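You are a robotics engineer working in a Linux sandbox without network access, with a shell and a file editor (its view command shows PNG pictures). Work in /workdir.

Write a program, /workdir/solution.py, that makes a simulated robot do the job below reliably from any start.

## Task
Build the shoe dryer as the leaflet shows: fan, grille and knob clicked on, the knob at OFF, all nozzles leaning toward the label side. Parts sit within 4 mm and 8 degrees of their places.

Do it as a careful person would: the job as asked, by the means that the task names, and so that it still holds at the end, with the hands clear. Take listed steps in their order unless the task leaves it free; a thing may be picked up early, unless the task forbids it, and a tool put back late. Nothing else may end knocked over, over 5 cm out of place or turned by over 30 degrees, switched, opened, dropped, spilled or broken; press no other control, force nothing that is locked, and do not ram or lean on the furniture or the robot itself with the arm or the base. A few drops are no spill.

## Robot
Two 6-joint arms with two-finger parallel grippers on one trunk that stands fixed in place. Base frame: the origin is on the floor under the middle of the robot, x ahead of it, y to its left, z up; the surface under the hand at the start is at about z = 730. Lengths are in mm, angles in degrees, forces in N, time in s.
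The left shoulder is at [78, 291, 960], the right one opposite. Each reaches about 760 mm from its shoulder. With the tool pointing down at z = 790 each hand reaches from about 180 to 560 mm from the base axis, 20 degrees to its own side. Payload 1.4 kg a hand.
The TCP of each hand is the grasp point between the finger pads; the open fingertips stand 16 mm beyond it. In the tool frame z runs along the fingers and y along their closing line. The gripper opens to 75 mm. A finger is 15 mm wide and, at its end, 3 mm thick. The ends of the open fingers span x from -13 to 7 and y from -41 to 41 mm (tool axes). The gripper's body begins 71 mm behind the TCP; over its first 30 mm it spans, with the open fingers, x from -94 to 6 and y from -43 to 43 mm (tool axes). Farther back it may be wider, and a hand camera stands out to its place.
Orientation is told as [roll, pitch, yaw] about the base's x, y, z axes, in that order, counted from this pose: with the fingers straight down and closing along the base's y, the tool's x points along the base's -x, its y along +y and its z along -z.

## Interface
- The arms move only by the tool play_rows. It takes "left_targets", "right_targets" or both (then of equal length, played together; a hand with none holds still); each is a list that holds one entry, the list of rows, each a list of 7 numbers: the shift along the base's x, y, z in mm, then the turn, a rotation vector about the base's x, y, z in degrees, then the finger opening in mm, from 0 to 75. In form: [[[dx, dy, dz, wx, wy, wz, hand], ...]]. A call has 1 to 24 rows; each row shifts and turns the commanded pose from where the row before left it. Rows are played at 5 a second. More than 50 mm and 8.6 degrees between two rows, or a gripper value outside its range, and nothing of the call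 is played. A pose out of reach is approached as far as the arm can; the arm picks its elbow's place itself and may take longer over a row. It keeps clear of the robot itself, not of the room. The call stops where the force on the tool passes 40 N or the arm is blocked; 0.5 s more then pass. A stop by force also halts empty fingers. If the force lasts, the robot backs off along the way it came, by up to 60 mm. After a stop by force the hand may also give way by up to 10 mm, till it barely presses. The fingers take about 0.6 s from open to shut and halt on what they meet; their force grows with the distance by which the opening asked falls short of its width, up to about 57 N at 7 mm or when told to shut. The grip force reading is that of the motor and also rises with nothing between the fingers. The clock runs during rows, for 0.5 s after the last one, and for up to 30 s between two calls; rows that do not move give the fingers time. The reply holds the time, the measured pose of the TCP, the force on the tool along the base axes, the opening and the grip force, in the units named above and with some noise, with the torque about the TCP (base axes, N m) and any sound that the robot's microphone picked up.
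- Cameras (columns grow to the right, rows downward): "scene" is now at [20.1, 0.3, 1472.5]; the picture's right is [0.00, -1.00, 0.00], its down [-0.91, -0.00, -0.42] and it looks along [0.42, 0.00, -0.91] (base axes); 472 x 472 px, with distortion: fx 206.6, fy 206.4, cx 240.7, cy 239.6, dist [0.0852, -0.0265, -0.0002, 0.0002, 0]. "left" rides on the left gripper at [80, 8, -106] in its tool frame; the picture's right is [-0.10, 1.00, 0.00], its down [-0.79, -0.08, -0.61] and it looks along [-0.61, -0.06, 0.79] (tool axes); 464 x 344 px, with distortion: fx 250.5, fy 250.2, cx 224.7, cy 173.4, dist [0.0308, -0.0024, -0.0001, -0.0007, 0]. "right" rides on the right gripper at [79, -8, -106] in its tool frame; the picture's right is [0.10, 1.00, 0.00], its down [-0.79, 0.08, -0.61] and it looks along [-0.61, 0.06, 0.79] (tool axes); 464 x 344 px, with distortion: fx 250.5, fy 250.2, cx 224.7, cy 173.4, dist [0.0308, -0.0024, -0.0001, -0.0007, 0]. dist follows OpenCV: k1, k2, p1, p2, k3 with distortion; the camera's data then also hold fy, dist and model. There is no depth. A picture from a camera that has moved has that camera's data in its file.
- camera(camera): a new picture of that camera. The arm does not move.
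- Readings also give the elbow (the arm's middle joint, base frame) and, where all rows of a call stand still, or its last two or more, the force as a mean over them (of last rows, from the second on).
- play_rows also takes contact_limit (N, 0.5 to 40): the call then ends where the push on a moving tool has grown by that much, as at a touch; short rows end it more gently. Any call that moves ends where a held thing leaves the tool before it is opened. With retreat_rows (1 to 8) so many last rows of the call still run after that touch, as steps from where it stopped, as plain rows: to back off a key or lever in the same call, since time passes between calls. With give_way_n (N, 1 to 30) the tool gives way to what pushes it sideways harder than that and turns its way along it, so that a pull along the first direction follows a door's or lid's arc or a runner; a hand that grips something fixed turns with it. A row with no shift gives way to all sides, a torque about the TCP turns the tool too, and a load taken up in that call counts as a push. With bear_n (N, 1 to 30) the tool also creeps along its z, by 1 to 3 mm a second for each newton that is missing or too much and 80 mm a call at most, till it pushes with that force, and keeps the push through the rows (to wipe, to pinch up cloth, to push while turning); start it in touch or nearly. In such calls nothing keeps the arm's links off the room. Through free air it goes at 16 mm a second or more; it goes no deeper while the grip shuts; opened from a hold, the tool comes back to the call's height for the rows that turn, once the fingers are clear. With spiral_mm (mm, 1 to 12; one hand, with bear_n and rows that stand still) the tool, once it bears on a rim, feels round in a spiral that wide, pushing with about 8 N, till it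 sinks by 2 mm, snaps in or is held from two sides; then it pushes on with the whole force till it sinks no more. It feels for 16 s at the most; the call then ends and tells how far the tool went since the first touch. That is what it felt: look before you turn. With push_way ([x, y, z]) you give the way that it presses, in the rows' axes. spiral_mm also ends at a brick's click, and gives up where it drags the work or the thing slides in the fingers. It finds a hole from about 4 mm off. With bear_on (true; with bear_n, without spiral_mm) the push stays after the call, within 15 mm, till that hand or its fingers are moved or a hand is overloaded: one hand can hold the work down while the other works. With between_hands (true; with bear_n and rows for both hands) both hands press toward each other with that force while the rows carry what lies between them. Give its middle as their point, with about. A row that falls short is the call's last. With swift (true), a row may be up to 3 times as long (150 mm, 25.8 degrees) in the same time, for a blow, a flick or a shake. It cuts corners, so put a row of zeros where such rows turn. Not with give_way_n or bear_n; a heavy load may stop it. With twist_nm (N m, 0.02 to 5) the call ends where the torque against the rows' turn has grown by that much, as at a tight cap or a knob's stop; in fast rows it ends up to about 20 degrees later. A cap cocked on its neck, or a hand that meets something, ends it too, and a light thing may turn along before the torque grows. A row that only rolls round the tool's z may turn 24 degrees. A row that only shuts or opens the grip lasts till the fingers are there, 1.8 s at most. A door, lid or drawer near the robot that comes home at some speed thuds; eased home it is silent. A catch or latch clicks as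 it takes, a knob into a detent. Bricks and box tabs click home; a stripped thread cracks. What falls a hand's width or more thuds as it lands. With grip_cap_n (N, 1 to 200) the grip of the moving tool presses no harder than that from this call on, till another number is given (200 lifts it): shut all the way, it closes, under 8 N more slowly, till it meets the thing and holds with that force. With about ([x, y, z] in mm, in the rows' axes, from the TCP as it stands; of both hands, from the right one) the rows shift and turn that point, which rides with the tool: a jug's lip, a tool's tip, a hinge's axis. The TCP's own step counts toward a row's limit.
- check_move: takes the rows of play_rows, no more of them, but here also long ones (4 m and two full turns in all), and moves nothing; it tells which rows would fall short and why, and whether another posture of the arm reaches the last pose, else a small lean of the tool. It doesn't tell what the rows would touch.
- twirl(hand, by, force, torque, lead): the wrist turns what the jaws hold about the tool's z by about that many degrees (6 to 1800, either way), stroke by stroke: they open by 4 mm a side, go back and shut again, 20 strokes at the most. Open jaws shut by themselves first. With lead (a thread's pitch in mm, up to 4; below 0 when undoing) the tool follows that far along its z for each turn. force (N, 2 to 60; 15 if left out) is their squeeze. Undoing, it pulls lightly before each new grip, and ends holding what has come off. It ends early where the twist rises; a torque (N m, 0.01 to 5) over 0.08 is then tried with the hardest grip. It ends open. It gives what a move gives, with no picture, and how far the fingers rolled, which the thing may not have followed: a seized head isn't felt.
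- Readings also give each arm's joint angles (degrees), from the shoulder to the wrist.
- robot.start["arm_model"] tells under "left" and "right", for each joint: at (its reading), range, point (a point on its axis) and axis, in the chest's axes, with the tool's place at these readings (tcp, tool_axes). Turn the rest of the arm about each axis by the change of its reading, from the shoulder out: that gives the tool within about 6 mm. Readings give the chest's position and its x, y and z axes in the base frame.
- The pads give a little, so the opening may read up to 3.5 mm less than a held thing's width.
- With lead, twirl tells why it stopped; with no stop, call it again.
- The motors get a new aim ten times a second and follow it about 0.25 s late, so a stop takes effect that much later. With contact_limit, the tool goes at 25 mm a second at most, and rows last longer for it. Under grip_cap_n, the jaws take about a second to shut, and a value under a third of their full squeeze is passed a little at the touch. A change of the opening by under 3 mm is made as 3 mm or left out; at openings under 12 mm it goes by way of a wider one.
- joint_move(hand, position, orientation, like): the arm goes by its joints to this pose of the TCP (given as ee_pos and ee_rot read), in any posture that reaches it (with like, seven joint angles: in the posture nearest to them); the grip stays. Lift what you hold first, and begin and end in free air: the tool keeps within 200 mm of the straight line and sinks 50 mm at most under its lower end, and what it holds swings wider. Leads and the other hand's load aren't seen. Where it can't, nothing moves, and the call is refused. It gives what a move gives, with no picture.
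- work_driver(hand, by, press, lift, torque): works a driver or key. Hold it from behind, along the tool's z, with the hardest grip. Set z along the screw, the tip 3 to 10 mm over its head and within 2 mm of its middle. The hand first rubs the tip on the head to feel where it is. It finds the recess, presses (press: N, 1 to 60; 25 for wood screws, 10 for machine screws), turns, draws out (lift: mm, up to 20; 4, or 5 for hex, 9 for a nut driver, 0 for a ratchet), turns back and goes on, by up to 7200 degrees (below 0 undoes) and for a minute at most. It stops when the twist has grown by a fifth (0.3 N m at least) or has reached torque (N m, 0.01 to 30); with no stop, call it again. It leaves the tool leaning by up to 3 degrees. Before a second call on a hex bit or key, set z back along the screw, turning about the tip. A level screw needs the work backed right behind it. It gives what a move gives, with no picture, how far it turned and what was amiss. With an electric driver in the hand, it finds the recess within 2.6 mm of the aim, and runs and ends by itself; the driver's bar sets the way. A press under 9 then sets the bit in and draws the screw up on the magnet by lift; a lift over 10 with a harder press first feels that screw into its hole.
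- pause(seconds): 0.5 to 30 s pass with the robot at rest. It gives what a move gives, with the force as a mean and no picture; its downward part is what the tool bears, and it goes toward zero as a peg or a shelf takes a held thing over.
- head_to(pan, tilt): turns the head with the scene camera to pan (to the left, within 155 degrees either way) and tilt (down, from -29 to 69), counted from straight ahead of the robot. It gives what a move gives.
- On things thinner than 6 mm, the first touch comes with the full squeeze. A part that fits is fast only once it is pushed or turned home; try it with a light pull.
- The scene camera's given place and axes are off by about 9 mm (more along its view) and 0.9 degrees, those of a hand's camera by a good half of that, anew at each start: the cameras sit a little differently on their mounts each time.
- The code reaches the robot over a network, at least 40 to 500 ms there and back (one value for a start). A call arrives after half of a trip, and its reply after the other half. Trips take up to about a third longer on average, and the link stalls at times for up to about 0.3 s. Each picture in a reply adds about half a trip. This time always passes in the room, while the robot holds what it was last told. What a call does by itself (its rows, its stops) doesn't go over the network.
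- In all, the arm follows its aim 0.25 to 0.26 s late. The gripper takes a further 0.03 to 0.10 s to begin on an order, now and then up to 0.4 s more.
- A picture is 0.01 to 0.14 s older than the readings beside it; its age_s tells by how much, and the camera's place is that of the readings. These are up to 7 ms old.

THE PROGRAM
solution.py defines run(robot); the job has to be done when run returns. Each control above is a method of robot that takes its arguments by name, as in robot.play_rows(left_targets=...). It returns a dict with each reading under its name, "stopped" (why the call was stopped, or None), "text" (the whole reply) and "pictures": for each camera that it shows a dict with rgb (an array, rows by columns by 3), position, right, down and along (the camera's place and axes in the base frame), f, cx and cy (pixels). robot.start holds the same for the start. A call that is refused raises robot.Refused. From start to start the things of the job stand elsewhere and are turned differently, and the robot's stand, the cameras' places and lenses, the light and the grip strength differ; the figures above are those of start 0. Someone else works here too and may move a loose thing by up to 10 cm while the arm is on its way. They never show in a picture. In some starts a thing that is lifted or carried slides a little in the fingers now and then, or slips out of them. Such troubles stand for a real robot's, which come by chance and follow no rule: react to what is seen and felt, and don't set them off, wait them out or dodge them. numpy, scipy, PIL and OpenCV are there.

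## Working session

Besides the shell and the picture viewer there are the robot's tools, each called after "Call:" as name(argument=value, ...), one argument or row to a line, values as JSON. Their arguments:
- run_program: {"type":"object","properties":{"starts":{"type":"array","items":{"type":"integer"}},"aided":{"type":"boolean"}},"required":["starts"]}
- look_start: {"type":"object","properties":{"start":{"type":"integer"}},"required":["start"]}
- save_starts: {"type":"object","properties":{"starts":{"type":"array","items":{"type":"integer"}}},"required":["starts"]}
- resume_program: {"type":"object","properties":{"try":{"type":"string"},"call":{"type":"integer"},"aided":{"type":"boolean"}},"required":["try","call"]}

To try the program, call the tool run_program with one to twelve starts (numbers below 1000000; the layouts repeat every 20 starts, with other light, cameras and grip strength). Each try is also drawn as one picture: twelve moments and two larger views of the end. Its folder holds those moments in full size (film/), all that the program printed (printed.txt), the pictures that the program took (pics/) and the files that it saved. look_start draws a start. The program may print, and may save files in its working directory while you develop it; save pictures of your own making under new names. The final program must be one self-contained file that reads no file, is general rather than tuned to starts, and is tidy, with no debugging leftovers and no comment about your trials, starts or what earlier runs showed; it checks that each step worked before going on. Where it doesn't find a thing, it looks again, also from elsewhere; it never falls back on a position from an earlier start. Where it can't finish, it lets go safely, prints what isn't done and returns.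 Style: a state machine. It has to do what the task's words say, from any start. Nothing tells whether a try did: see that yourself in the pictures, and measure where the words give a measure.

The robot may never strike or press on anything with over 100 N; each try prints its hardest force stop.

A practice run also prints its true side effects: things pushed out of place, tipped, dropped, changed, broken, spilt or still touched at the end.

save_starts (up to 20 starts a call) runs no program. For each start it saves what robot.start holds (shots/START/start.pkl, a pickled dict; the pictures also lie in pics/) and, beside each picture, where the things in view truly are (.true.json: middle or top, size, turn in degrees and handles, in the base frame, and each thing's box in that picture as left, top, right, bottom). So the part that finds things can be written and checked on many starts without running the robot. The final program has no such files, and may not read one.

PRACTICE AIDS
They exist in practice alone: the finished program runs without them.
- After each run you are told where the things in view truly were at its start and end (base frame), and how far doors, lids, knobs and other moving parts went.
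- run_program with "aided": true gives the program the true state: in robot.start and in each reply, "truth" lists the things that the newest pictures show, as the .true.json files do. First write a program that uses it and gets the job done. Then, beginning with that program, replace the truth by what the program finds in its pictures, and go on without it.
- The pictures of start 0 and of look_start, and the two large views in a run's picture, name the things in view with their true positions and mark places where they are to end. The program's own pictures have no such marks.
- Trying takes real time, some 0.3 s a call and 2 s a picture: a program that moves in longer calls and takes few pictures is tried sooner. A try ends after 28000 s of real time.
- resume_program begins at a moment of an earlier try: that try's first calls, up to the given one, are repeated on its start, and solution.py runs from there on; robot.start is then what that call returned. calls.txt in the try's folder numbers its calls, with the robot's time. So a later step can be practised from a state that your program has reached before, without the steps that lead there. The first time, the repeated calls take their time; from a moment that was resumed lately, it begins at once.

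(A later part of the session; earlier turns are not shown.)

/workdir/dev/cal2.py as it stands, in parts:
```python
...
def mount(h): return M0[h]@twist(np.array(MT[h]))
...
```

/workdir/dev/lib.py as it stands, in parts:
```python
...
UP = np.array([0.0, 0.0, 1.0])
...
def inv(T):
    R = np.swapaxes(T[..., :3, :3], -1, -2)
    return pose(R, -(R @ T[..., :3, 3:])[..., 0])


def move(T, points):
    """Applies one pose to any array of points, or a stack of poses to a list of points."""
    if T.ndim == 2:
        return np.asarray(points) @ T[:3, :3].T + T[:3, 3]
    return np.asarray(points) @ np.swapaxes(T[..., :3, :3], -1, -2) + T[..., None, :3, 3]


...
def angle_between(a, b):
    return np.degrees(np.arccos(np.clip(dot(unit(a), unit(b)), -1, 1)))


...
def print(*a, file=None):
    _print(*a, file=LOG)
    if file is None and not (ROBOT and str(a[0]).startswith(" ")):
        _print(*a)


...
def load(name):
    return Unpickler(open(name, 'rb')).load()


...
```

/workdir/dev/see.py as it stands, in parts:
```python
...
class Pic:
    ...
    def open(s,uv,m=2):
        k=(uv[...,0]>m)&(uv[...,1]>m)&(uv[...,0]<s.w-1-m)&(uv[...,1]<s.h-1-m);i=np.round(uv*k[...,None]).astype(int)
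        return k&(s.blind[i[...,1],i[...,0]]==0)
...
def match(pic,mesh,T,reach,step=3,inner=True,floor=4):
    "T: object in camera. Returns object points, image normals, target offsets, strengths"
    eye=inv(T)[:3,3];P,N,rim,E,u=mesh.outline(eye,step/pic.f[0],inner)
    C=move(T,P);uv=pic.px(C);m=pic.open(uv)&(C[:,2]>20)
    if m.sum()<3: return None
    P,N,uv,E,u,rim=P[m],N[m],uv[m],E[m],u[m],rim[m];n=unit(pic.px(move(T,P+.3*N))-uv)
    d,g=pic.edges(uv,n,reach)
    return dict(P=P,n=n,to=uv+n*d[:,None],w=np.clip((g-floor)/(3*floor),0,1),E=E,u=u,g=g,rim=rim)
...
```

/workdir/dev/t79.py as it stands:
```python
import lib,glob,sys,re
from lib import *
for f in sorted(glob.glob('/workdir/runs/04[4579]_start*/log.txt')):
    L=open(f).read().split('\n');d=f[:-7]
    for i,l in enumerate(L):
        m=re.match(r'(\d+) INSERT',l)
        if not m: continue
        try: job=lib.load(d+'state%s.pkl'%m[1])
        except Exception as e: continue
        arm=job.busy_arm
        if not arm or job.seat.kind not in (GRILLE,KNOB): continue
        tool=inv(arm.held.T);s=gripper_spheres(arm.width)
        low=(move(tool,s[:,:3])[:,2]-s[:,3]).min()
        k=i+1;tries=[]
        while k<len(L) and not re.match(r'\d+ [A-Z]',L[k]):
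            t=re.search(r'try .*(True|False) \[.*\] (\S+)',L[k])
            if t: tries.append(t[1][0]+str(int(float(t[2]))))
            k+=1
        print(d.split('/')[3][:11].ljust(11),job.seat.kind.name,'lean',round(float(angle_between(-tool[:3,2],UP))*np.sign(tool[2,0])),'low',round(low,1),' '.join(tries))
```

```bash
cd /workdir/dev; python3 t79.py 2>&1 | tail -70; cat t22.py; cat /tmp/t22_after.txt | cut -c1-200 | head -120
```

```text
044_start22 knob lean 0 low 5.4 T17
044_start22 grille lean 0 low 5.0 F5 T17
044_start26 grille lean 0 low 5.9 
044_start26 grille lean -2 low 5.9 T21
044_start26 knob lean 1 low 8.3 T17
044_start30 grille lean 1 low 4.3 T21
044_start30 knob lean 2 low 5.9 T17
044_start31 grille lean 1 low 4.8 F5 T21
044_start31 knob lean 1 low 5.2 T21
044_start33 grille lean 1 low 4.5 T17
044_start33 knob lean 1 low 6.5 T21
044_start37 grille lean 0 low 2.0 T17
044_start37 knob lean -22 low 3.4 T17
045_start25 grille lean -19 low 3.8 T21
045_start25 knob lean -19 low 4.4 T17
045_start32 grille lean 1 low 5.7 T17
045_start32 knob lean 44 low -7.6 T17
045_start34 grille lean 1 low 5.2 T21
045_start34 knob lean 1 low 6.3 T17
045_start35 grille lean 1 low 4.2 T21
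045_start35 knob lean 0 low 7.9 T25
045_start38 grille lean 0 low 5.5 T13
045_start38 knob lean 1 low 6.4 T17
045_start39 grille lean -1 low 3.3 T29
045_start39 knob lean 1 low 5.4 T17
047_start24 grille lean -1 low 4.3 T17
047_start24 knob lean 1 low 7.3 T21
047_start29 grille lean 0 low 5.6 T21
047_start29 knob lean 1 low 7.5 F5 T17
047_start38 grille lean 0 low 6.8 T25
047_start38 knob lean 1 low 5.2 T21
047_start45 grille lean -19 low 1.9 T17
047_start45 knob lean -19 low 4.4 T21
047_start47 grille lean 0 low 5.5 T17
047_start47 knob lean -9 low 5.4 F5 T21
047_start56 grille lean 30 low 2.7 T21
047_start56 knob lean 1 low 5.9 F5 T17
049_start40 grille lean -39 low -1.3 F29 F5 F33 F29 F29 F29 F33 F5
049_start40 grille lean -40 low -0.9 F5 F33 F5 F5 F5 F5 F5 F5
049_start40 grille lean -40 low -0.7 F33 F33 F33 F5 F33 F33 F5 F33
049_start40 grille lean -39 low -0.7 F5 F33 F5 F5 F5 F33 F5 F33
049_start40 grille lean -39 low -0.8 F5 F5 F5 F5 F5 F5 F5
049_start40 knob lean -9 low 4.4 T17
049_start40 grille lean 1 low 5.0 T25
049_start41 grille lean 10 low 4.8 T25
049_start41 knob lean -9 low 4.2 T21
049_start42 knob lean 1 low 1.3 T21
049_start42 grille lean 1 low 5.7 T17
049_start43 grille lean -20 low 4.4 T25
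049_start43 knob lean -22 low 3.5 T17
049_start48 knob lean -31 low 3.6 T17
049_start48 grille lean -1 low 5.4 T17
049_start76 grille lean 31 low 1.5 F33 F33 T33
from t14 import *
import time,os
KN={'black fan rotor':FAN,'blue air filter':FILTER,'grey fan grille':GRILLE,'black timer knob':KNOB,'short air tube':SHORT_TUBE,'long air tube':LONG_TUBE,'small orange nozzle':SMALL_NOZZLE,'large orange nozzle':LARGE_NOZZLE}
def fake(s):
    rig=Rig(pickle.load(open(f'/workdir/shots/{s%20}/start.pkl','rb')));w=World(rig);w.unknown_below=0;th=truth(s)
    for t in [t for t in truth(s%20+0) if 'board' in t['name']]+th:
        for n in ('base','board'):
            if n in t['name']: rig.put(n,[*t['centre'][:2],t['yaw']])
    rig.put('leaflet',[rig.place('board')[0,3]+260,rig.place('board')[1,3],0])
    for t in th:
        if t['name'] in KN:
            k=KN[t['name']];p=Part(k);r=min(k.rests,key=lambda r:abs(angle_between(r[:3,2],UP)-t['tilt']));T=pose(rz(t['yaw']))@r
            T=shifted(T,t['centre']-move(T,k.centre));v=move(T,k.verts);T[2,3]+=(w.ground(v)-v[:,2]).max();p.T=T;p.tilt=t['tilt'];w.parts.append(p)
    return w
if __name__=='__main__':
  for s in map(int,sys.argv[1:]):
    w=fake(s);B=w.rig.place('base');print('layout',s)
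    for step in leaflet_steps():
        for seat in step:
            c=[p for p in w.parts if p.kind is seat.kind and p.fitted is None]
            if not c: continue
            p=min(c,key=lambda p:abs(p.centre[1]-(B@seat.T)[1,3]));t=time.time();leg=next_leg(w,p,B@seat.T,seat.depth,None,())
            if leg is None or leg.cost>float(os.environ.get('C',7)) or len(CHAINS)>1: print('  ',seat.kind.name,p.tilt,CHAINS,round(time.time()-t,1))
            p.T=B@seat.T;p.fitted=seat.T
layout 0
   small nozzle 66 [(11.5, [('left', [434.0, 309.0, 748.0], 16), ('left', [490.0, 434.0, 740.0], 50), ('left', [490.0, 434.0, 740.0], 0), ('left', [445.0, 178.0, 845.0], 0)])] 2.4
   large nozzle 62 [(8.9, [('right', [439.0, -359.0, 740.0], 33), ('right', [330.0, -30.0, 740.0], 30), ('left', [330.0, -30.0, 740.0], 40), ('left', [530.0, 15.0, 900.0], 40)])] 1.2
layout 1
   large nozzle 0 [(8.4, [('left', [406.0, 439.0, 740.0], 0), ('left', [282.0, 177.0, 740.0], 0), ('left', [282.0, 177.0, 740.0], 20), ('left', [483.0, 88.0, 900.0], 20)])] 1.2
layout 2
   fan 29 [(8.4, [('left', [211.0, 104.0, 740.0], 5), ('left', [320.0, 200.0, 740.0], 5), ('right', [320.0, 200.0, 740.0], 25), ('right', [476.0, 42.0, 770.0], 25)])] 1.4
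   long tube 90 [(9.0, [('right', [329.0, -379.0, 747.0], 30), ('right', [320.0, 200.0, 740.0], 60), ('left', [320.0, 200.0, 740.0], 10), ('left', [422.0, 150.0, 784.0], 10)])] 1.0
   short tube 90 [(9.9, [('right', [636.0, -194.0, 743.0], 40), ('right', [260.0, -300.0, 740.0], 50), ('right', [260.0, -300.0, 740.0], 10), ('right', [456.0, -31.0, 784.0], 10)])] 2.5
   small nozzle 0 [(8.1, [('right', [408.0, -175.0, 740.0], 0), ('right', [279.0, -55.0, 740.0], 0), ('left', [279.0, -55.0, 740.0], 30), ('left', [456.0, -31.0, 845.0], 30)])] 1.8
   large nozzle 0 [(8.2, [('left', [433.0, 428.0, 740.0], 0), ('left', [443.0, 431.0, 740.0], 0), ('left', [443.0, 431.0, 740.0], 10), ('left', [422.0, 150.0, 900.0], 10)])] 1.4
layout 3
   large nozzle 67 [(10.2, [('right', [482.0, -348.0, 759.0], 43), ('right', [349.0, -112.0, 740.0], 20), ('right', [349.0, -112.0, 740.0], 40), ('right', [583.0, -103.0, 900.0], 40)])] 1.1
layout 4
   large nozzle 0 [(8.7, [('left', [448.0, 283.0, 740.0], 0), ('left', [500.0, 336.0, 740.0], 0), ('left', [500.0, 336.0, 740.0], 40), ('left', [536.0, 22.0, 900.0], 40)])] 1.1
layout 5
   small nozzle 0 [(8.5, [('left', [486.0, 243.0, 740.0], 0), ('left', [365.0, 48.0, 740.0], 0), ('right', [365.0, 48.0, 740.0], 40), ('right', [498.0, 66.0, 845.0], 40)])] 1.3
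   small nozzle 76 [(10.2, [('right', [498.0, -274.0, 760.0], 26), ('right', [368.0, -112.0, 740.0], 40), ('right', [368.0, -112.0, 740.0], 10), ('right', [506.0, -150.0, 845.0], 10)])] 1.7
layout 6
   knob 87 [(37.5, [('right', [272.0, -38.0, 743.0], 20), ('right', [310.0, -154.0, 753.0], 20), ('right', [310.0, -154.0, 753.0], 21), ('right', [343.0, 125.0, 749.0], 31)]), (32.2, [('left', [272.0,
   small nozzle 0 [(8.0, [('right', [468.0, -129.0, 740.0], 10), ('right', [344.0, 3.0, 740.0], 10), ('left', [344.0, 3.0, 740.0], 30), ('left', [456.0, -33.0, 845.0], 30)])] 1.3
   large nozzle 0 [(8.3, [('right', [358.0, -313.0, 740.0], 0), ('right', [343.0, -1.0, 740.0], 0), ('left', [343.0, -1.0, 740.0], 40), ('left', [543.0, 17.0, 900.0], 40)])] 1.1
layout 8
   fan 0 [(8.2, [('left', [446.0, 364.0, 740.0], 5), ('left', [487.0, 78.0, 740.0], 5), ('right', [487.0, 78.0, 740.0], 25), ('right', [513.0, -125.0, 770.0], 25)])] 0.8
   knob 0 [(9.9, [('right', [368.0, -208.0, 740.0], 0), ('right', [367.0, 40.0, 740.0], 0), ('right', [367.0, 40.0, 740.0], 30), ('right', [589.0, -132.0, 800.0], 30)])] 13.0
   long tube 0 [(7.6, [('left', [672.0, 298.0, 730.0], 80), ('left', [603.0, -45.0, 784.0], 80)])] 0.2
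   short tube 0 [(8.2, [('left', [618.0, 182.0, 740.0], 30), ('left', [527.0, 77.0, 740.0], 30), ('right', [527.0, 77.0, 740.0], 40), ('right', [653.0, -132.0, 784.0], 40)])] 0.4
   small nozzle 0 [(21.8, [('left', [397.0, 138.0, 740.0], 20), ('left', [424.0, 66.0, 752.0], 40)]), (14.3, [('left', [397.0, 138.0, 740.0], 0), ('left', [365.0, 125.0, 740.0], 0), ('right', [365.0, 
   large nozzle 0 [(8.8, [('left', [457.0, 238.0, 740.0], 20), ('left', [537.0, 80.0, 740.0], 20), ('right', [537.0, 80.0, 740.0], 40), ('right', [493.0, -41.0, 900.0], 40)])] 0.9
   large nozzle 0 [(21.5, [('right', [492.0, -381.0, 740.0], 0), ('right', [388.0, 66.0, 755.0], 50)]), (15.2, [('right', [492.0, -381.0, 740.0], 10), ('right', [547.0, -418.0, 740.0], 10), ('right', 
layout 16
   short tube 90 [(9.9, [('right', [561.0, -301.0, 743.0], 40), ('right', [260.0, -190.0, 740.0], 50), ('right', [260.0, -190.0, 740.0], 10), ('right', [395.0, -88.0, 784.0], 10)])] 2.7
   large nozzle 52 [(9.1, [('left', [295.0, 275.0, 767.0], 43), ('left', [443.0, 381.0, 740.0], 20), ('left', [443.0, 381.0, 740.0], 20), ('left', [480.0, 75.0, 900.0], 20)])] 1.5
   large nozzle 71 [(13.3, [('right', [317.0, -250.0, 750.0], 23), ('right', [260.0, -140.0, 740.0], 40), ('right', [260.0, -140.0, 740.0], 30), ('right', [480.0, -35.0, 900.0], 30)])] 1.6
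```

```bash
cd /workdir; grep -n "GRIPPER_BEADS\|def gripper_spheres\|GUARDED\|FINGER" src/*.py | head -20; sed -n '/^def beads/,/^class /p;/^GRIPPER_BEADS/,/^$/p;/^def gripper_spheres/,/^$/p' src/c_fixtures.py src/e_rig.py | head -60; grep -n "def ramp" -A4 src/a_geometry.py
```

```text
src/c_fixtures.py:5:FINGER_SECTIONS = [(-55, 9.29, -94, 3, 22, 3), (-45.33, 6.53, -75, 1.36, 21.7, 5.82),
src/c_fixtures.py:8:FINGER_RINGS = np.array([[[front, inner, z], [front, outer, z], [back, outer, z], [back, rear, z]]
src/c_fixtures.py:9:                         for z, front, back, inner, outer, rear in FINGER_SECTIONS])
src/c_fixtures.py:14:    finger = solid(FINGER_RINGS + [0, opening / 2, 0])
src/c_fixtures.py:28:    rings = FINGER_RINGS + [0, opening / 2, 0]
src/c_fixtures.py:36:    rings = FINGER_RINGS[::-1]
src/c_fixtures.py:48:GRIPPER_BEADS, GRIPPER_SHIFTS = gripper_beads()
src/c_fixtures.py:51:def gripper_spheres(opening):
src/c_fixtures.py:53:    return GRIPPER_BEADS + np.multiply.outer(shifts, [0, 1, 0, 0])
src/c_fixtures.py:68:GUARDED = np.vstack([box((10, -95), (-64, 64), (-70, -52)), box((7, -7), (-41, 41), [16])])
src/g_world.py:74:        centres, radii = [move(tools, spheres[..., :3]), centres[:, 3:]], [GRIPPER_BEADS[:, 3], radii[3:]]
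src/g_world.py:78:        guard = TRUNK.distance(move(tools, GUARDED)).min(-1) - 4
src/j_plan.py:53:        spare = spare.only(move(place @ spare.tools, GUARDED[:8] * (1, 0.7, 1))[..., 2].min(1) > self.world.rig.level)
GRIPPER_BEADS, GRIPPER_SHIFTS = gripper_beads()

def gripper_spheres(opening):
    shifts = np.multiply.outer(np.minimum(opening, FULL_OPENING), GRIPPER_SHIFTS)
    return GRIPPER_BEADS + np.multiply.outer(shifts, [0, 1, 0, 0])
```

```bash
cd /workdir; cat src/i_eyes.py | sed -n 1,60p; grep -n "   try\|^[0-9]* [A-Z]\|seated\|carry" runs/049_start42/log.txt | cut -c1-260 | sed -n 14,50p
```

```text
# ---------------------------------------------------------------- looking


class Eyes:
    """Takes pictures, masks the robot in them, and keeps the calibration up to date from them."""

    def __init__(self, robot, world, arms, rng):
        self.robot, self.world, self.rig, self.arms, self.rng = robot, world, world.rig, arms, rng
        self.white = {}

    def shoot(self, camera):
        picture = Picture(camera, self.robot.camera(camera=camera)["pictures"][camera])
        picture.postures = {side: arm.joints for side, arm in self.arms.items() if side != camera}
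        if camera in SIDE:
            picture.opening = self.arms[camera].width
            picture.joints = inverse(camera, picture.told @ inv(self.rig.told_mount[camera]))
        self.prepare(picture)
        return picture

    def prepare(self, picture):
        """Gives a picture its best known pose, its mask and its tones."""
        picture.T = self.rig.camera(picture)
        blind = picture.cover_box(TRUNK.verts + 3 * np.sign(TRUNK.verts - TRUNK.verts.mean(0)), self.rig.level)
        for side, q in picture.postures.items():
            hand = move(self.rig.tool(side, q), [(-30, y, z) for y in (-35, 35) for z in (-15, -70)] + [(-44, 0, -150), (70, 0, -112)])
            blind |= picture.cover_beads(*self.rig.links(side, q)) | picture.cover_beads(hand, np.full(len(hand), 60))
        if picture.camera in SIDE:
            blind |= picture.cover(inv(self.rig.mount[picture.camera]), gripper_pieces(picture.opening), grow=3)
        picture.blind = blind
        if picture.camera in self.white:
            picture.shade(self.white[picture.camera])

    def balance(self, picture):
        """Takes a camera's white from the top of the base."""
        top = box(np.arange(-110, 111, 10), np.arange(-60, 61, 10), [BASE_TOP])
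        self.white[picture.camera] = picture.white_at(move(self.rig.place("base"), top))
        picture.shade(self.white[picture.camera])

    def screens(self, picture, skip=()):
        """The meshes that can hide things in a picture, posed in its camera."""
        back = inv(picture.T)
        found = [(FIXTURES[name].meshes[0], back @ self.rig.place(name)) for name in ("base", "board") if name not in skip]
        return found + [(part.kind.meshes[0], back @ part.T) for part in self.world.parts
                        if part.T is not None and part not in skip]

    def learn(self, picture, names=("base", "board"), more=(), least=0.45):
        """Updates the calibration from the fixtures in a picture; tells for each whether it fitted."""
        self.rig.drift(picture)
        results = {}
        for name in names:
            results[name] = self.rig.observe(picture, name, [*self.screens(picture, [name]), *more], self.rng, least)
            picture.T = self.rig.camera(picture)
            self.world.carry_fitted()
            if results[name] is not None: picture.notes = getattr(picture, 'notes', []) + [(results[name], *self.rig.note)]  # DEV
        return results

    def fit_loose(self, kind, T, pictures, resting=True):
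        """Fits a part near T, as a rule at rest on the ground, to the nearest pictures that show it; returns how well, and its pose."""
        views = []
        for picture in sorted(pictures, key=lambda picture: norm(picture.T[:3, 3] - T[:3, 3])):
70:407 PUT_DOWN 759.3
93:431 CHOOSE 790.2
95:434 PICK 797.4
114:452 CARRY 820.9
115:   carry [(0.9, [('right', [477.0, 44.0, 769.0], 26), ('right', [477.0, 44.0, 769.0], 26)])]
116:452 INSERT 820.9
151:   try (0, 0) True [-2.7 -1.5 -5.4] 17.0
163:493 CHECK 879.5
164:493 CHOOSE 879.5
166:496 PICK 885.1
188:517 CARRY 912.1
189:   carry [(2.2, [('left', [477.0, 44.0, 800.0], 11), ('left', [477.0, 44.0, 800.0], 11)])]
190:517 INSERT 912.1
227:   try (0, 0) True [-1.1  0.4  1.4] 5.0
238:559 CHECK 964.9
241:   seated filter [0.7 0.8 1.5] [ 0.1 -0.6 -0. ]
242:   seated filter [0.7 0.8 1.5] [ 0.1 -0.6 -0. ]
243:560 CHOOSE 964.9
245:563 PICK 970.2
249:567 RECOVER 978.8
250:567 FIND 978.8
255:596 CHOOSE 1026.3
257:597 PICK 1026.3
282:618 CARRY 1059.9
283:   carry [(2.2, [('left', [505.0, 115.0, 800.0], 1), ('left', [505.0, 115.0, 800.0], 1)])]
284:618 INSERT 1059.9
328:   try (0, 0) True [-3.1  1.5 -3.7] 21.0
340:664 CHECK 1122.9
344:   seated knob [-0.   0.1 -0.2] [-0.  -0.4  2.2]
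345:   seated knob [-0.   0.1 -0.2] [-0.  -0.4  2.2]
346:665 CHOOSE 1122.9
348:668 PICK 1128.0
366:685 CARRY 1148.9
367:   carry [(1.0, [('left', [478.0, 44.0, 800.0], 1), ('left', [478.0, 44.0, 800.0], 1)])]
368:685 INSERT 1148.9
412:   try (0, 1.8) True [-2.5 -2.  -2.9] 17.0
424:733 CHECK 1211.2
```

```bash
cd /workdir; sed -n 1,66p src/c_fixtures.py; grep -n "ramp" src/a_geometry.py src/d_vision.py | head -3; grep -n "^def ramp" -A5 src/*.py; grep -n "   try\|^[0-9]* [A-Z]\|seated\|carry" runs/049_start42/log.txt | cut -c1-260 | sed -n 51,100p
```

```text
# ---------------------------------------------------------------- the gripper and the fixed things

FULL_OPENING = 75.0
# Sections of a finger: z, front x, back x, inner y at the front, outer y, inner y at the back.
FINGER_SECTIONS = [(-55, 9.29, -94, 3, 22, 3), (-45.33, 6.53, -75, 1.36, 21.7, 5.82),
                   (-20, 6.38, -36.67, 0.25, 11.32, 1.2), (-10.32, 6.26, -28.85, 0.18, 7.49, 0.65),
                   (16, 6.5, -5.08, 0, 2.59, -0.24)]
FINGER_RINGS = np.array([[[front, inner, z], [front, outer, z], [back, outer, z], [back, rear, z]]
                         for z, front, back, inner, outer, rear in FINGER_SECTIONS])


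@functools.lru_cache(maxsize=64)
def finger_mesh(opening):
    finger = solid(FINGER_RINGS + [0, opening / 2, 0])
    return Mesh("dark", finger, (finger * [1, -1, 1])[:, ::-1])


def finger_outline(opening):
    """Selects the part of the fingers' silhouette that their mesh describes well."""
    def select(points, rim):
        x, y, z = points.T
        return rim & (z > -53) & (x > -50) & ((z > -33) | (abs(y) > opening / 2 + 10))
    return select


def gripper_pieces(opening):
    """Convex pieces, in the tool frame, that cover the gripper in its own camera's picture."""
    rings = FINGER_RINGS + [0, opening / 2, 0]
    pieces = [rings[i:i + 2].reshape(-1, 3) * [1, side, 1] for i in range(4) for side in (1, -1)]
    pieces += [box((-100, 11), (side * (opening / 2 - 1), side * (opening / 2 + 26)), (-70, -51)) for side in (1, -1)]
    return pieces + [box((-100, 10), (-46, 46), (-90, -57)), box((-100, 0), (-45, 45), (-150, -85))]


def gripper_beads():
    """Spheres that cover the gripper, and how far each shifts along y with the opening."""
    rings = FINGER_RINGS[::-1]
    finger = [bead_sheet(rings[0, [k, k + 1]], rings[1, [k, k + 1]], 0.3, 4.5) for k in (-1, 1)]
    finger += [bead_sheet(rings[i, [k, k + 1]], rings[i + 1, [k, k + 1]], 1.0, 8) for i in (1, 2, 3) for k in (-1, 1)]
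    finger += [bead_sheet([(3, 19, -62), (-88, 19, -62)], [(3, -20, -62), (-88, -20, -62)], 8.5, 13)]
    finger = np.vstack(finger)
    body = [bead_sheet([(-4, -33, -77), (-95, -33, -77)], [(-4, 33, -77), (-95, 33, -77)], 13, 18),
            beads((-88, -20, -95), (-88, 20, -95), 20, 20), beads((-44, 0, -105), (-44, 0, -185), 36, 20),
            beads((0, 0, -110), (64, 0, -120), 12, 12), beads((85, -8, -115), (85, 8, -115), 22, 16)]
    shifts = np.r_[np.full(len(finger), 0.5), np.full(len(finger), -0.5), np.zeros(sum(map(len, body)))]
    return np.vstack([finger, finger * [1, -1, 1, 1], *body]), shifts


GRIPPER_BEADS, GRIPPER_SHIFTS = gripper_beads()


def gripper_spheres(opening):
    shifts = np.multiply.outer(np.minimum(opening, FULL_OPENING), GRIPPER_SHIFTS)
    return GRIPPER_BEADS + np.multiply.outer(shifts, [0, 1, 0, 0])


def arm_beads(side, q):
    """Spheres that cover the arm from the shoulder to the wrist's motors."""
    _, (shoulder, elbow, pitch, swing), outward = arm_chain(side, q)
    links = [(shoulder, elbow, 48, 6), (elbow, pitch, 56, 6), (pitch, pitch + 60 * outward, 42, 2),
             (swing + 45 * outward, swing + 80 * outward, 42, 2)]
    centres = np.concatenate([np.linspace(a, b, count, axis=-2) for a, b, _, count in links], -2)
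    return centres, np.concatenate([np.full(count, radius) for _, _, radius, count in links])


TRUNK = Hull(box((-90, 162), (-437, 437), (788, 862)))
SHOULDERS = [Hull(np.vstack([oval(62, 62, z, *arm_root(side)[:2], count=12) for z in (860, 990)])) for side in SIDE]
src/d_vision.py:6:def ramp(value, low, high):
src/d_vision.py:102:        tint = warm * ramp(bright, 0.02, 0.33)
src/d_vision.py:103:        neutral, orange = ramp(tint, 0.25, 0.08) * ramp(tint, -0.55, -0.3), ramp(red, 0.36, 0.56)
src/d_vision.py:6:def ramp(value, low, high):
src/d_vision.py-7-    return np.clip((value - low) / (high - low), 0, 1)
src/d_vision.py-8-
src/d_vision.py-9-
src/d_vision.py-10-def behind_box(corners, eye, points):
src/d_vision.py-11-    """Which points a box, square to the axes, hides from an eye."""
427:   seated grille [-0.1  0.  -0.3] [-0.6 -0.  -0. ]
428:   seated grille [-0.1  0.  -0.3] [-0.6 -0.  -0. ]
429:734 CHOOSE 1211.2
431:737 PICK 1218.3
449:754 CARRY 1239.3
450:   carry [(0.0, [('left', [523.0, 176.0, 784.0], 10), ('left', [523.0, 176.0, 784.0], 10)])]
451:754 INSERT 1239.3
493:   try (0, 0) True [-1.  -1.2 -0.4] 11.0
504:799 CHECK 1295.1
507:   seated short tube [-0.1  0.2  0.5] [ 0.2 -0.3  1. ]
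508:   seated short tube [-0.1  0.2  0.5] [ 0.2 -0.3  1. ]
509:800 CHOOSE 1295.1
515:806 PICK 1303.5
537:827 CARRY 1335.0
538:   carry [(8.3, [('right', [457.0, -29.0, 784.0], 61), ('right', [260.0, -297.0, 740.0], 61), ('right', [260.0, -297.0, 740.0], 10), ('right', [457.0, -29.0, 784.0], 10)])]
539:827 PUT_DOWN 1335.0
562:851 CHOOSE 1374.7
564:854 PICK 1381.3
583:872 CARRY 1401.8
584:   carry [(0.1, [('right', [457.0, -29.0, 784.0], 10), ('right', [457.0, -29.0, 784.0], 10)])]
585:872 INSERT 1401.8
627:   try (0, 0) True [-1.2 -0.  -1.8] 11.0
639:914 CHECK 1453.0
642:   seated short tube [-0.9 -0.9 -0.1] [0.1 1.3 0.5]
643:   seated short tube [-0.9 -0.9 -0.1] [0.1 1.3 0.5]
644:915 CHOOSE 1453.0
646:918 PICK 1458.6
668:939 CARRY 1486.0
669:   carry [(0.5, [('left', [426.0, 151.0, 784.0], 20), ('left', [426.0, 151.0, 784.0], 20)])]
670:939 INSERT 1486.0
728:   try (0, 0) True [-3.   0.5 -0.7] 11.0
739:998 CHECK 1564.6
742:   seated long tube [0.3 1.7 0.8] [-0.4  0.  -0.4]
743:   seated long tube [0.3 1.7 0.8] [-0.4  0.  -0.4]
744:999 CHOOSE 1564.6
752:1007 PICK 1574.8
771:1025 CARRY 1595.8
772:   carry [(0.3, [('right', [392.0, 47.0, 784.0], 79), ('right', [392.0, 47.0, 784.0], 79)])]
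773:1025 INSERT 1595.8
805:   try (0, 0) False [-4.1 -0.9  2. ] 18.0
849:   try (1.7, 0) True [-4.  -0.3  1.6] 18.0
860:1103 CHECK 1729.6
866:1107 RECOVER 1735.1
867:1107 FIND 1735.1
871:1131 FIND 1782.4
875:1187 FIND 1887.5
879:1246 CHOOSE 2010.6
880:1247 FIND 2010.6
884:1265 FIND 2047.6
888:1339 FIND 2198.0
```

```bash
cd /workdir/dev; cat > t80.py <<'E'
import lib,sys
from lib import *
job=lib.load(sys.argv[1]);arm=job.busy_arm;k=job.seat.kind
for t in k.twins[:4]:
    g=t@inv(arm.held.T);c=g@job.rig.mount[arm.side];ray=move(inv(c),[0,0,-8.0])
    print('lean',round(float(angle_between(-g[:3,2],UP))),'tcp',g[:3,3].round(),'cam',c[:3,3].round(),'off',round(float(angle_between(ray,UP))),'px',(ray[:2]/ray[2]*250+[225,173]).round(),'steep',round(float(angle_between(c[:3,3],UP))))
E
python3 t80.py /workdir/runs/049_start42/state1025.pkl; sed -n 744,751p ../runs/049_start42/log.txt | cut -c1-400; sed -n 773,866p ../runs/049_start42/log.txt | cut -c1-140
```

```text
lean 101 tcp [ 5.  7. 44.] cam [ 80.  98. 101.] off 14 px [218. 236.] steep 51
lean 101 tcp [-5. -7. 44.] cam [-80. -98. 101.] off 14 px [218. 236.] steep 51
lean 79 tcp [ 5. -7. 86.] cam [ 80. -98.  29.] off 43 px [247. -58.] steep 77
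lean 79 tcp [-5.  7. 86.] cam [-80.  98.  29.] off 43 px [247. -58.] steep 77
999 CHOOSE 1564.6
    back out [ 2.  2.  3.  5.  7.  9. 12. 16. 20. 23. 27. 31. 35.] 6
      creep 30.0 [-0. -0. -0.] [0. 0. 0.] 0.0 [-1.   0.8 -0.8]
      creep 23.7 [ 0.2 -0.1  0.1] [0.  0.1 0.1] 0.0 [-0.8  0.4 -1.5]
      creep 16.8 [-0.3  0.7 -0.2] [-0.  -0.   0.1] 0.0 [ 0.1  0.3 -1.1]
      creep 10.6 [0.1 0.  0. ] [ 0.1 -0.   0.1] 0.0 [ 0.5 -1.7 -0.8]
      creep 4.6 [-0.6  0.  -0.2] [ 0.1 -0.   0.1] 0.0 [ 0.2 -0.6 -0.9]
   long tube [(5.3, [('right', [324.0, -506.0, 750.0], 9), ('right', [392.0, 47.0, 784.0], 80)])]
1025 INSERT 1595.8
    hold [(84, 85)] [-0.7 -0.1  0.   0.3  0.2  0. ] -0.48
    base None
    seen 0 0.0 [0. 0. 0. 0. 0. 0.]
    shot 059 hover
      creep 15.6 [-0.3 -0.6  0. ] [ 0.3 -0.4  0.6] 0.0 [0.1 0.3 0.1]
      creep 7.9 [ 0.7 -0.2  0. ] [ 0.5 -0.5  0.6] 0.0 [-1.3  0.   0.5]
      creep 0.8 [1. 1. 0.] [-0.3  0.3  0.2] -1.3 [-1.3 -0.8  0.5]
      order 20.5 [0 0 0] [-0.4 -0.1 18.4] [-0.2 -0.5 -0.9] 
    seen 25 0.79 [ 0.1 -0.4 -0.5 -0.3 -0.   0. ]
    shot 060 hover
    servo [-0.4 -0.1 18.4]
      order 17.5 [0 0 0] [ 0.4 -0.2 16.6] [-0.1 -0.2 -0.2] 
      order 14.5 [0 0 0] [ 0.5  0.2 13.9] [ 0.3 -0.4  0.9] 
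      order 11.5 [0 0 0] [ 0.5  0.1 12.8] [-0.4  0.6  1.4] 
      order 8.5 [0 0 0] [ 0.3  1.3 12.7] [-0.4 -0.7  3.2] 
      order 12.7 [ 0.  0. -3.] [-0.6  1.3 11.9] [-0.3  0.3  1.4] 
      order 11.9 [ 0.  0. -5.] [-0.6  1.8 11.1] [-0.2 -0.6  4.4] 
      order 11.1 [ 0.   0.  -1.5] [ 0.1  1.3 12.5] [0.  0.  0.8] 
      order 12.5 [ 0.   0.  -1.5] [ 0.2  1.3 12.6] [-0.7  1.7  0.2] 
      order 12.6 [ 0.   0.  -1.5] [ 0.   1.  12.7] [0.  1.2 0.9] 
      order 12.7 [ 0.   0.  -1.5] [ 0.3 -0.  12.6] [-0.4  1.2  0.3] 
      order 12.6 [ 0.  0. -5.] [-0.6 -0.7 11. ] [-0.7  0.5  3.3] 
      order 11.0 [ 0.   0.  -1.5] [-0.5 -0.4 12.3] [-0.2 -0.9  2.3] 
      order 12.3 [ 0.   0.  -1.5] [-0.4 -0.5 12.4] [-0.4 -0.4  1.1] 
      order 12.4 [ 0.   0.  -1.5] [-0.2 -0.4 12.3] [-2.7 -1.3  1.2] 
      stir 1.0 [ 0.9 -1.3 12. ] [-1.7  0.6  1.8]
      order 12.0 [ 0.  0. -5.] [ 0.2 -0.6 10.9] [-0.2  0.7  5.4] 
      order 10.9 [ 0.  0. -8.] [-0.4 -0.4  9.6] [-0.1  0.   7. ] 
      order 9.6 [  0.   0. -11.] [-1.5 -0.5  7.2] [-1.4 -0.8 11.3] 
      order 7.2 [  0.   0. -14.] [-2.2 -0.1  5.5] [-2.2 -1.3 14.5] 
      order 5.5 [  0.   0. -18.] [-4.1 -0.9  2. ] [-2.4 -1.1 17.6] 
   try (0, 0) False [-4.1 -0.9  2. ] 18.0
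      order 2.0 [ -0.   -0.  -12.3] [-2.9 -0.7  5.8] [-2.6  0.1 14.1] 
      order 3.5 [-0.  -0.  -6.7] [-1.1 -0.5  9.8] [-2.3 -1.1  6. ] 
      order 5.0 [-0. -0. -1.] [ 0.4 -0.5 12.4] [-0.1 -1.5  2.4] 
      order 17.4 [0 0 0] [ 1.2 -1.4 14.7] [ 0.4  1.  -1.4] 
      order 22.4 [0 0 0] [ 0.5 -1.7 17.5] [-0.6  0.2 -1.9] 
      order 27.4 [0 0 0] [ 0.3 -0.6 23.3] [-0.2 -0.5 -1.8] 
      order 32.4 [0 0 0] [ 0.  -0.2 27.6] [ 0.1  0.4 -1.7] 
    hold [(83, 86)] [-0.2 -0.   0.2  0.4  0.1  0. ] -0.56
    base None
    seen 24 0.83 [ 0.   0.1 -0.1 -0.2  0.1  0. ]
    shot 061 hover
      creep 3.2 [1.3 0.7 0. ] [ 1.  -0.  -0.2] 4.4 [ 0.5  1.4 -2.1]
      creep 4.4 [0.  0.9 0. ] [-0.5 -0.1  0.4] 0.0 [ 0.2 -1.1  0.5]
      order 20.5 [0 0 0] [-0.2  0.6 20.7] [-0.1 -1.1  0.4] 
      order 20.3 [0 0 0] [ 0.4  0.3 20.8] [-1.2  0.6 -0.7] 
    seen 25 0.82 [-0.  -0.4 -0.7 -0.4 -0.1 -0.1]
    shot 062 hover
    servo [ 0.4  0.3 20.8]
      order 17.3 [0 0 0] [ 0.2  0.5 17.8] [-1.1 -0.8  0.2] 
      order 14.3 [0 0 0] [ 0.9  0.5 14.6] [-0.9  0.6  0.8] 
      order 11.3 [0 0 0] [ 1.1  0.9 13.3] [-1.1 -0.7  1.5] 
      order 8.3 [0 0 0] [ 0.3  2.2 13.3] [ 1.   3.  -1.3] 
      order 13.3 [ 0.  0. -3.] [-0.   2.4 12.2] [0.6 0.5 3.4] 
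      order 12.2 [ 0.  0. -5.] [ 0.   2.2 11.3] [0.9 0.6 4.5] 
      order 11.3 [ 0.   0.  -1.5] [ 0.1  1.6 12.9] [ 0.2 -1.7  0.9] 
      order 12.9 [ 0.   0.  -1.5] [ 0.5  1.  12.8] [1.  2.3 1.5] 
      order 12.8 [ 0.   0.  -1.5] [ 0.1  0.9 12.9] [0.9 1.3 0.1] 
      order 12.9 [ 0.   0.  -1.5] [ 0.1 -0.1 12.9] [-0.1  1.5  0.7] 
      order 12.9 [ 0.  0. -5.] [-1.9 -0.  11.5] [0.3 0.5 2.1] 
      order 11.5 [ 0.   0.  -1.5] [-0.2 -0.9 12.5] [-0.5  0.2  2.8] 
      order 12.5 [ 0.   0.  -1.5] [-0.3 -0.7 12.6] [ 0.1 -0.6  2. ] 
      order 12.6 [ 0.   0.  -1.5] [-0.3 -0.4 12.7] [-0.8 -1.6  0.7] 
      stir 1.0 [ 1.  -1.1 12. ] [-0.5  0.8  4.2]
      order 12.0 [ 0.  0. -5.] [-0.3  0.5 11.3] [0.5 0.8 5.5] 
      order 11.3 [ 0.   0.  -1.5] [ 0.7 -0.3 12.6] [0.6 0.3 0.3] 
      order 12.6 [ 0.   0.  -1.5] [ 0.2  0.4 12.8] [0.5 0.4 0.7] 
      stir 1.4 [ 1.1 -1.  12.1] [-0.4 -1.   2.2]
      order 12.1 [ 0.  0. -5.] [-0.7  0.3 11. ] [0.9 0.7 4.9] 
      order 11.0 [ 0.  0. -7.] [-0.3  0.1  9.9] [-1.4  1.2  7.5] 
      order 9.9 [ 0.  0. -8.] [-0.7 -0.1  9.4] [-1.5  0.6  7.5] 
      order 9.4 [  0.   0. -11.] [-1.6 -0.   6.8] [-0.6  0.7  9.2] 
      order 6.8 [  0.   0. -14.] [-2.7  0.3  5.2] [-1.2 -0.6 14.8] 
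      order 5.2 [  0.   0. -18.] [-4.  -0.3  1.6] [-1.3 -0.6 16.9] 
   try (1.7, 0) True [-4.  -0.3  1.6] 18.0
      order 1.6 [ -0.   -0.  -12.3] [-2.6  0.   5.7] [-2.5 -0.7 14.6] 
      order 3.1 [-0.  -0.  -6.7] [-0.2  0.5  9.5] [-1.2 -0.6  8.6] 
      order 4.6 [-0. -0. -1.] [ 0.4  1.2 12.2] [ 0.4 -0.7  2.5] 
      creep 38.5 [-0.5  0.7 -1. ] [-0.   0.1  0.1] 0.0 [ 1.1  0.8 -0.6]
      creep 32.8 [0.6 2.4 9.6] [ 1.1 -1.3 -0.3] 0.0 [ 2.4  1.8 -3. ]
      creep 25.9 [ 1.1 -0.3  5.7] [ 0.6 -0.7  0.1] 0.0 [ 1.6  1.7 -1.1]
      creep 21.1 [ 0.4 -1.  -0.2] [-0.2  0.2 -0.3] 0.0 [ 1.1  0.9 -1.2]
      creep 15.1 [ 0.3 -0.4  0.4] [-0.1  0.2 -0.2] 0.0 [1.2 0.5 0.3]
      creep 8.7 [-0.2  0.4 -0.1] [-0.   0.3 -0.2] 0.0 [ 1.1  0.6 -1.8]
      creep 2.3 [-0.4  0.1 -1.8] [-0.2  0.2 -0.4] 0.0 [ 0.7  0.7 -0.5]
1103 CHECK 1729.6
    refit long tube False 121 0.4 [-0.4  0.6  0.5 -0.5 -0.3  0. ] 0.01
    shot 063 long tube
    refit long tube False 87 0.12 [-9.9 11.1 -1.6 -3.7 -2.4 -2. ] -0.09
    shot 064 long tube
CHECK: the long tube has not stayed in its seat
1107 RECOVER 1735.1
```

```bash
cd /workdir/dev; cat > t81.py <<'E'
import glob,re,collections
import numpy as np
rows=[]
for f in sorted(glob.glob('/workdir/runs/04[4579]_start*/log.txt')):
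    L=open(f).read().split('\n')
    for i,l in enumerate(L):
        t=re.search(r'   try .*(True|False) \[(.*)\] (\S+)',l)
        if not t: continue
        k=i+1;h=None
        while re.match(r'\s+order \S+ \[ ?-0\. ',L[k]) or (re.match(r'\s+order',L[k]) and '[0 0 0]' not in L[k]):
            h=float(re.findall(r'\[([^\]]*)\]',L[k])[1].split()[2]);k+=1
        name='?';seated=''
        for m in L[k:k+400]:
            s=re.search(r'seated (.*?) \[(.*?)\]',m)
            if s: name,seated=s[1],s[2];break
            if re.match(r'\d+ (CHOOSE|RECOVER)',m): break
        rows.append((name,f.split('/')[3],t[1],float(t[2].split()[2]),float(t[3]),h,seated))
for n in ('filter','short tube','long tube','small nozzle','large nozzle','?'):
    r=[x for x in rows if x[0]==n]
    for res in ('True','False'):
        print(n,res,sorted(round(x[5],1) for x in r if x[2]==res and x[5] is not None))
for x in rows:
    if x[0] not in('knob','grille','?') and x[2]=='True' and x[5] and x[5]>3: print(x)
E
python3 t81.py
```

```text
filter True [-1.3, -1.2, -0.6, -0.5, -0.5, -0.3, -0.2, -0.2, 0.2, 0.5, 0.6, 0.6, 0.7, 0.8, 1.0, 1.2, 1.2, 2.5, 2.5, 2.8, 3.1, 3.2, 3.5, 3.6]
filter False [3.3, 3.8, 4.4, 5.8, 5.9, 7.1, 7.8]
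short tube True [-1.7, -1.5, -1.3, -1.3, -1.0, -1.0, -0.7, -0.3, -0.3, -0.2, -0.1, -0.1, -0.1, -0.1, -0.1, -0.0, -0.0, 0.1, 0.2, 0.2, 0.3, 0.3, 0.3, 0.3, 0.3, 0.3, 0.4, 0.4, 0.5, 0.5, 0.5, 0.5, 0.6, 0.7, 0.8, 0.8, 0.9, 1.1, 1.1, 1.2, 1.2, 1.2, 1.3, 1.5, 2.1, 2.8]
short tube False [4.9, 15.7]
long tube True [-2.9, -1.5, -1.5, -1.3, -1.3, -1.2, -1.2, -1.0, -0.9, -0.9, -0.9, -0.8, -0.8, -0.7, -0.6, -0.6, -0.4, -0.3, -0.3, -0.3, -0.2, -0.2, -0.1, -0.1, -0.1, -0.1, -0.0, 0.0, 0.1, 0.1, 0.1, 0.2, 0.2, 0.3, 0.4, 0.4, 0.4, 0.5, 0.5, 0.6, 1.1, 1.4, 1.7, 3.1, 3.1, 10.9]
long tube False []
small nozzle True [-2.0, -1.3, -1.3, -1.2, -1.1, -1.1, -1.0, -0.8, -0.8, -0.7, -0.7, -0.7, -0.6, -0.6, -0.6, -0.6, -0.5, -0.5, -0.5, -0.5, -0.4, -0.4, -0.3, -0.3, -0.3, -0.2, -0.2, -0.1, -0.0, 0.1, 0.1, 0.2, 0.2, 0.3, 0.3, 0.3, 0.5, 0.5, 0.6, 0.6, 0.9, 1.0, 1.0, 1.3, 1.5]
small nozzle False []
large nozzle True [-2.5, -1.5, -1.5, -1.2, -1.2, -1.2, -1.1, -1.1, -1.1, -0.9, -0.9, -0.9, -0.9, -0.9, -0.8, -0.7, -0.6, -0.4, -0.4, -0.4, -0.4, -0.3, -0.3, -0.3, -0.3, -0.1, -0.1, -0.1, -0.1, 0.1, 0.1, 0.1, 0.1, 0.1, 0.2, 0.3, 0.3, 0.4, 0.4, 0.4, 0.5, 0.6]
large nozzle False []
? True [-3.2, -2.6, -2.1, -1.6, -1.3, -1.3, -1.3, -1.2, -1.2, -1.1, -1.0, -0.9, -0.9, -0.9, -0.9, -0.9, -0.7, -0.5, -0.4, -0.4, -0.4, -0.2, -0.0, 0.1, 1.9, 12.2]
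? False [0.5, 0.9, 1.9, 1.9, 2.0, 2.0, 2.0, 2.1, 2.1, 2.2, 2.3, 2.3, 2.3, 2.3, 2.5, 2.5, 2.7, 2.7, 2.9, 3.0, 3.0, 3.9, 4.0, 4.0, 4.1, 4.2, 4.2, 4.3, 4.4, 4.4, 4.5, 4.5, 4.5, 4.6, 4.6, 4.7, 4.7, 4.7, 4.8, 4.8, 4.8, 4.9, 5.0, 5.3, 5.5, 5.6, 5.6, 5.7, 5.9, 5.9, 6.0, 6.0, 6.1, 6.2, 6.6, 6.8, 6.8, 6.9, 7.1, 7.1, 7.3, 7.4, 7.4, 8.0, 8.5, 12.4, 12.8, 13.1, 13.9, 15.0, 15.9, 22.2]
('filter', '044_start22', 'True', 2.2, 5.0, 3.1, '0.6 0.6 1.7')
('long tube', '044_start22', 'True', 0.1, 18.0, 10.9, ' 0.6 -0.4  0.2')
('filter', '045_start34', 'True', 2.2, 5.0, 3.5, ' 0.3 -2.1  3.4')
('filter', '045_start35', 'True', 1.8, 5.0, 3.2, '0.5 0.1 6.9')
('long tube', '047_start29', 'True', -0.6, 11.0, 3.1, ' 0.  -0.   3.7')
('long tube', '047_start38', 'True', 0.4, 11.0, 3.1, ' 0.6 -1.1  6.3')
('filter', '047_start56', 'True', 2.4, 5.0, 3.6, '-0.2 -1.   2.1')
```

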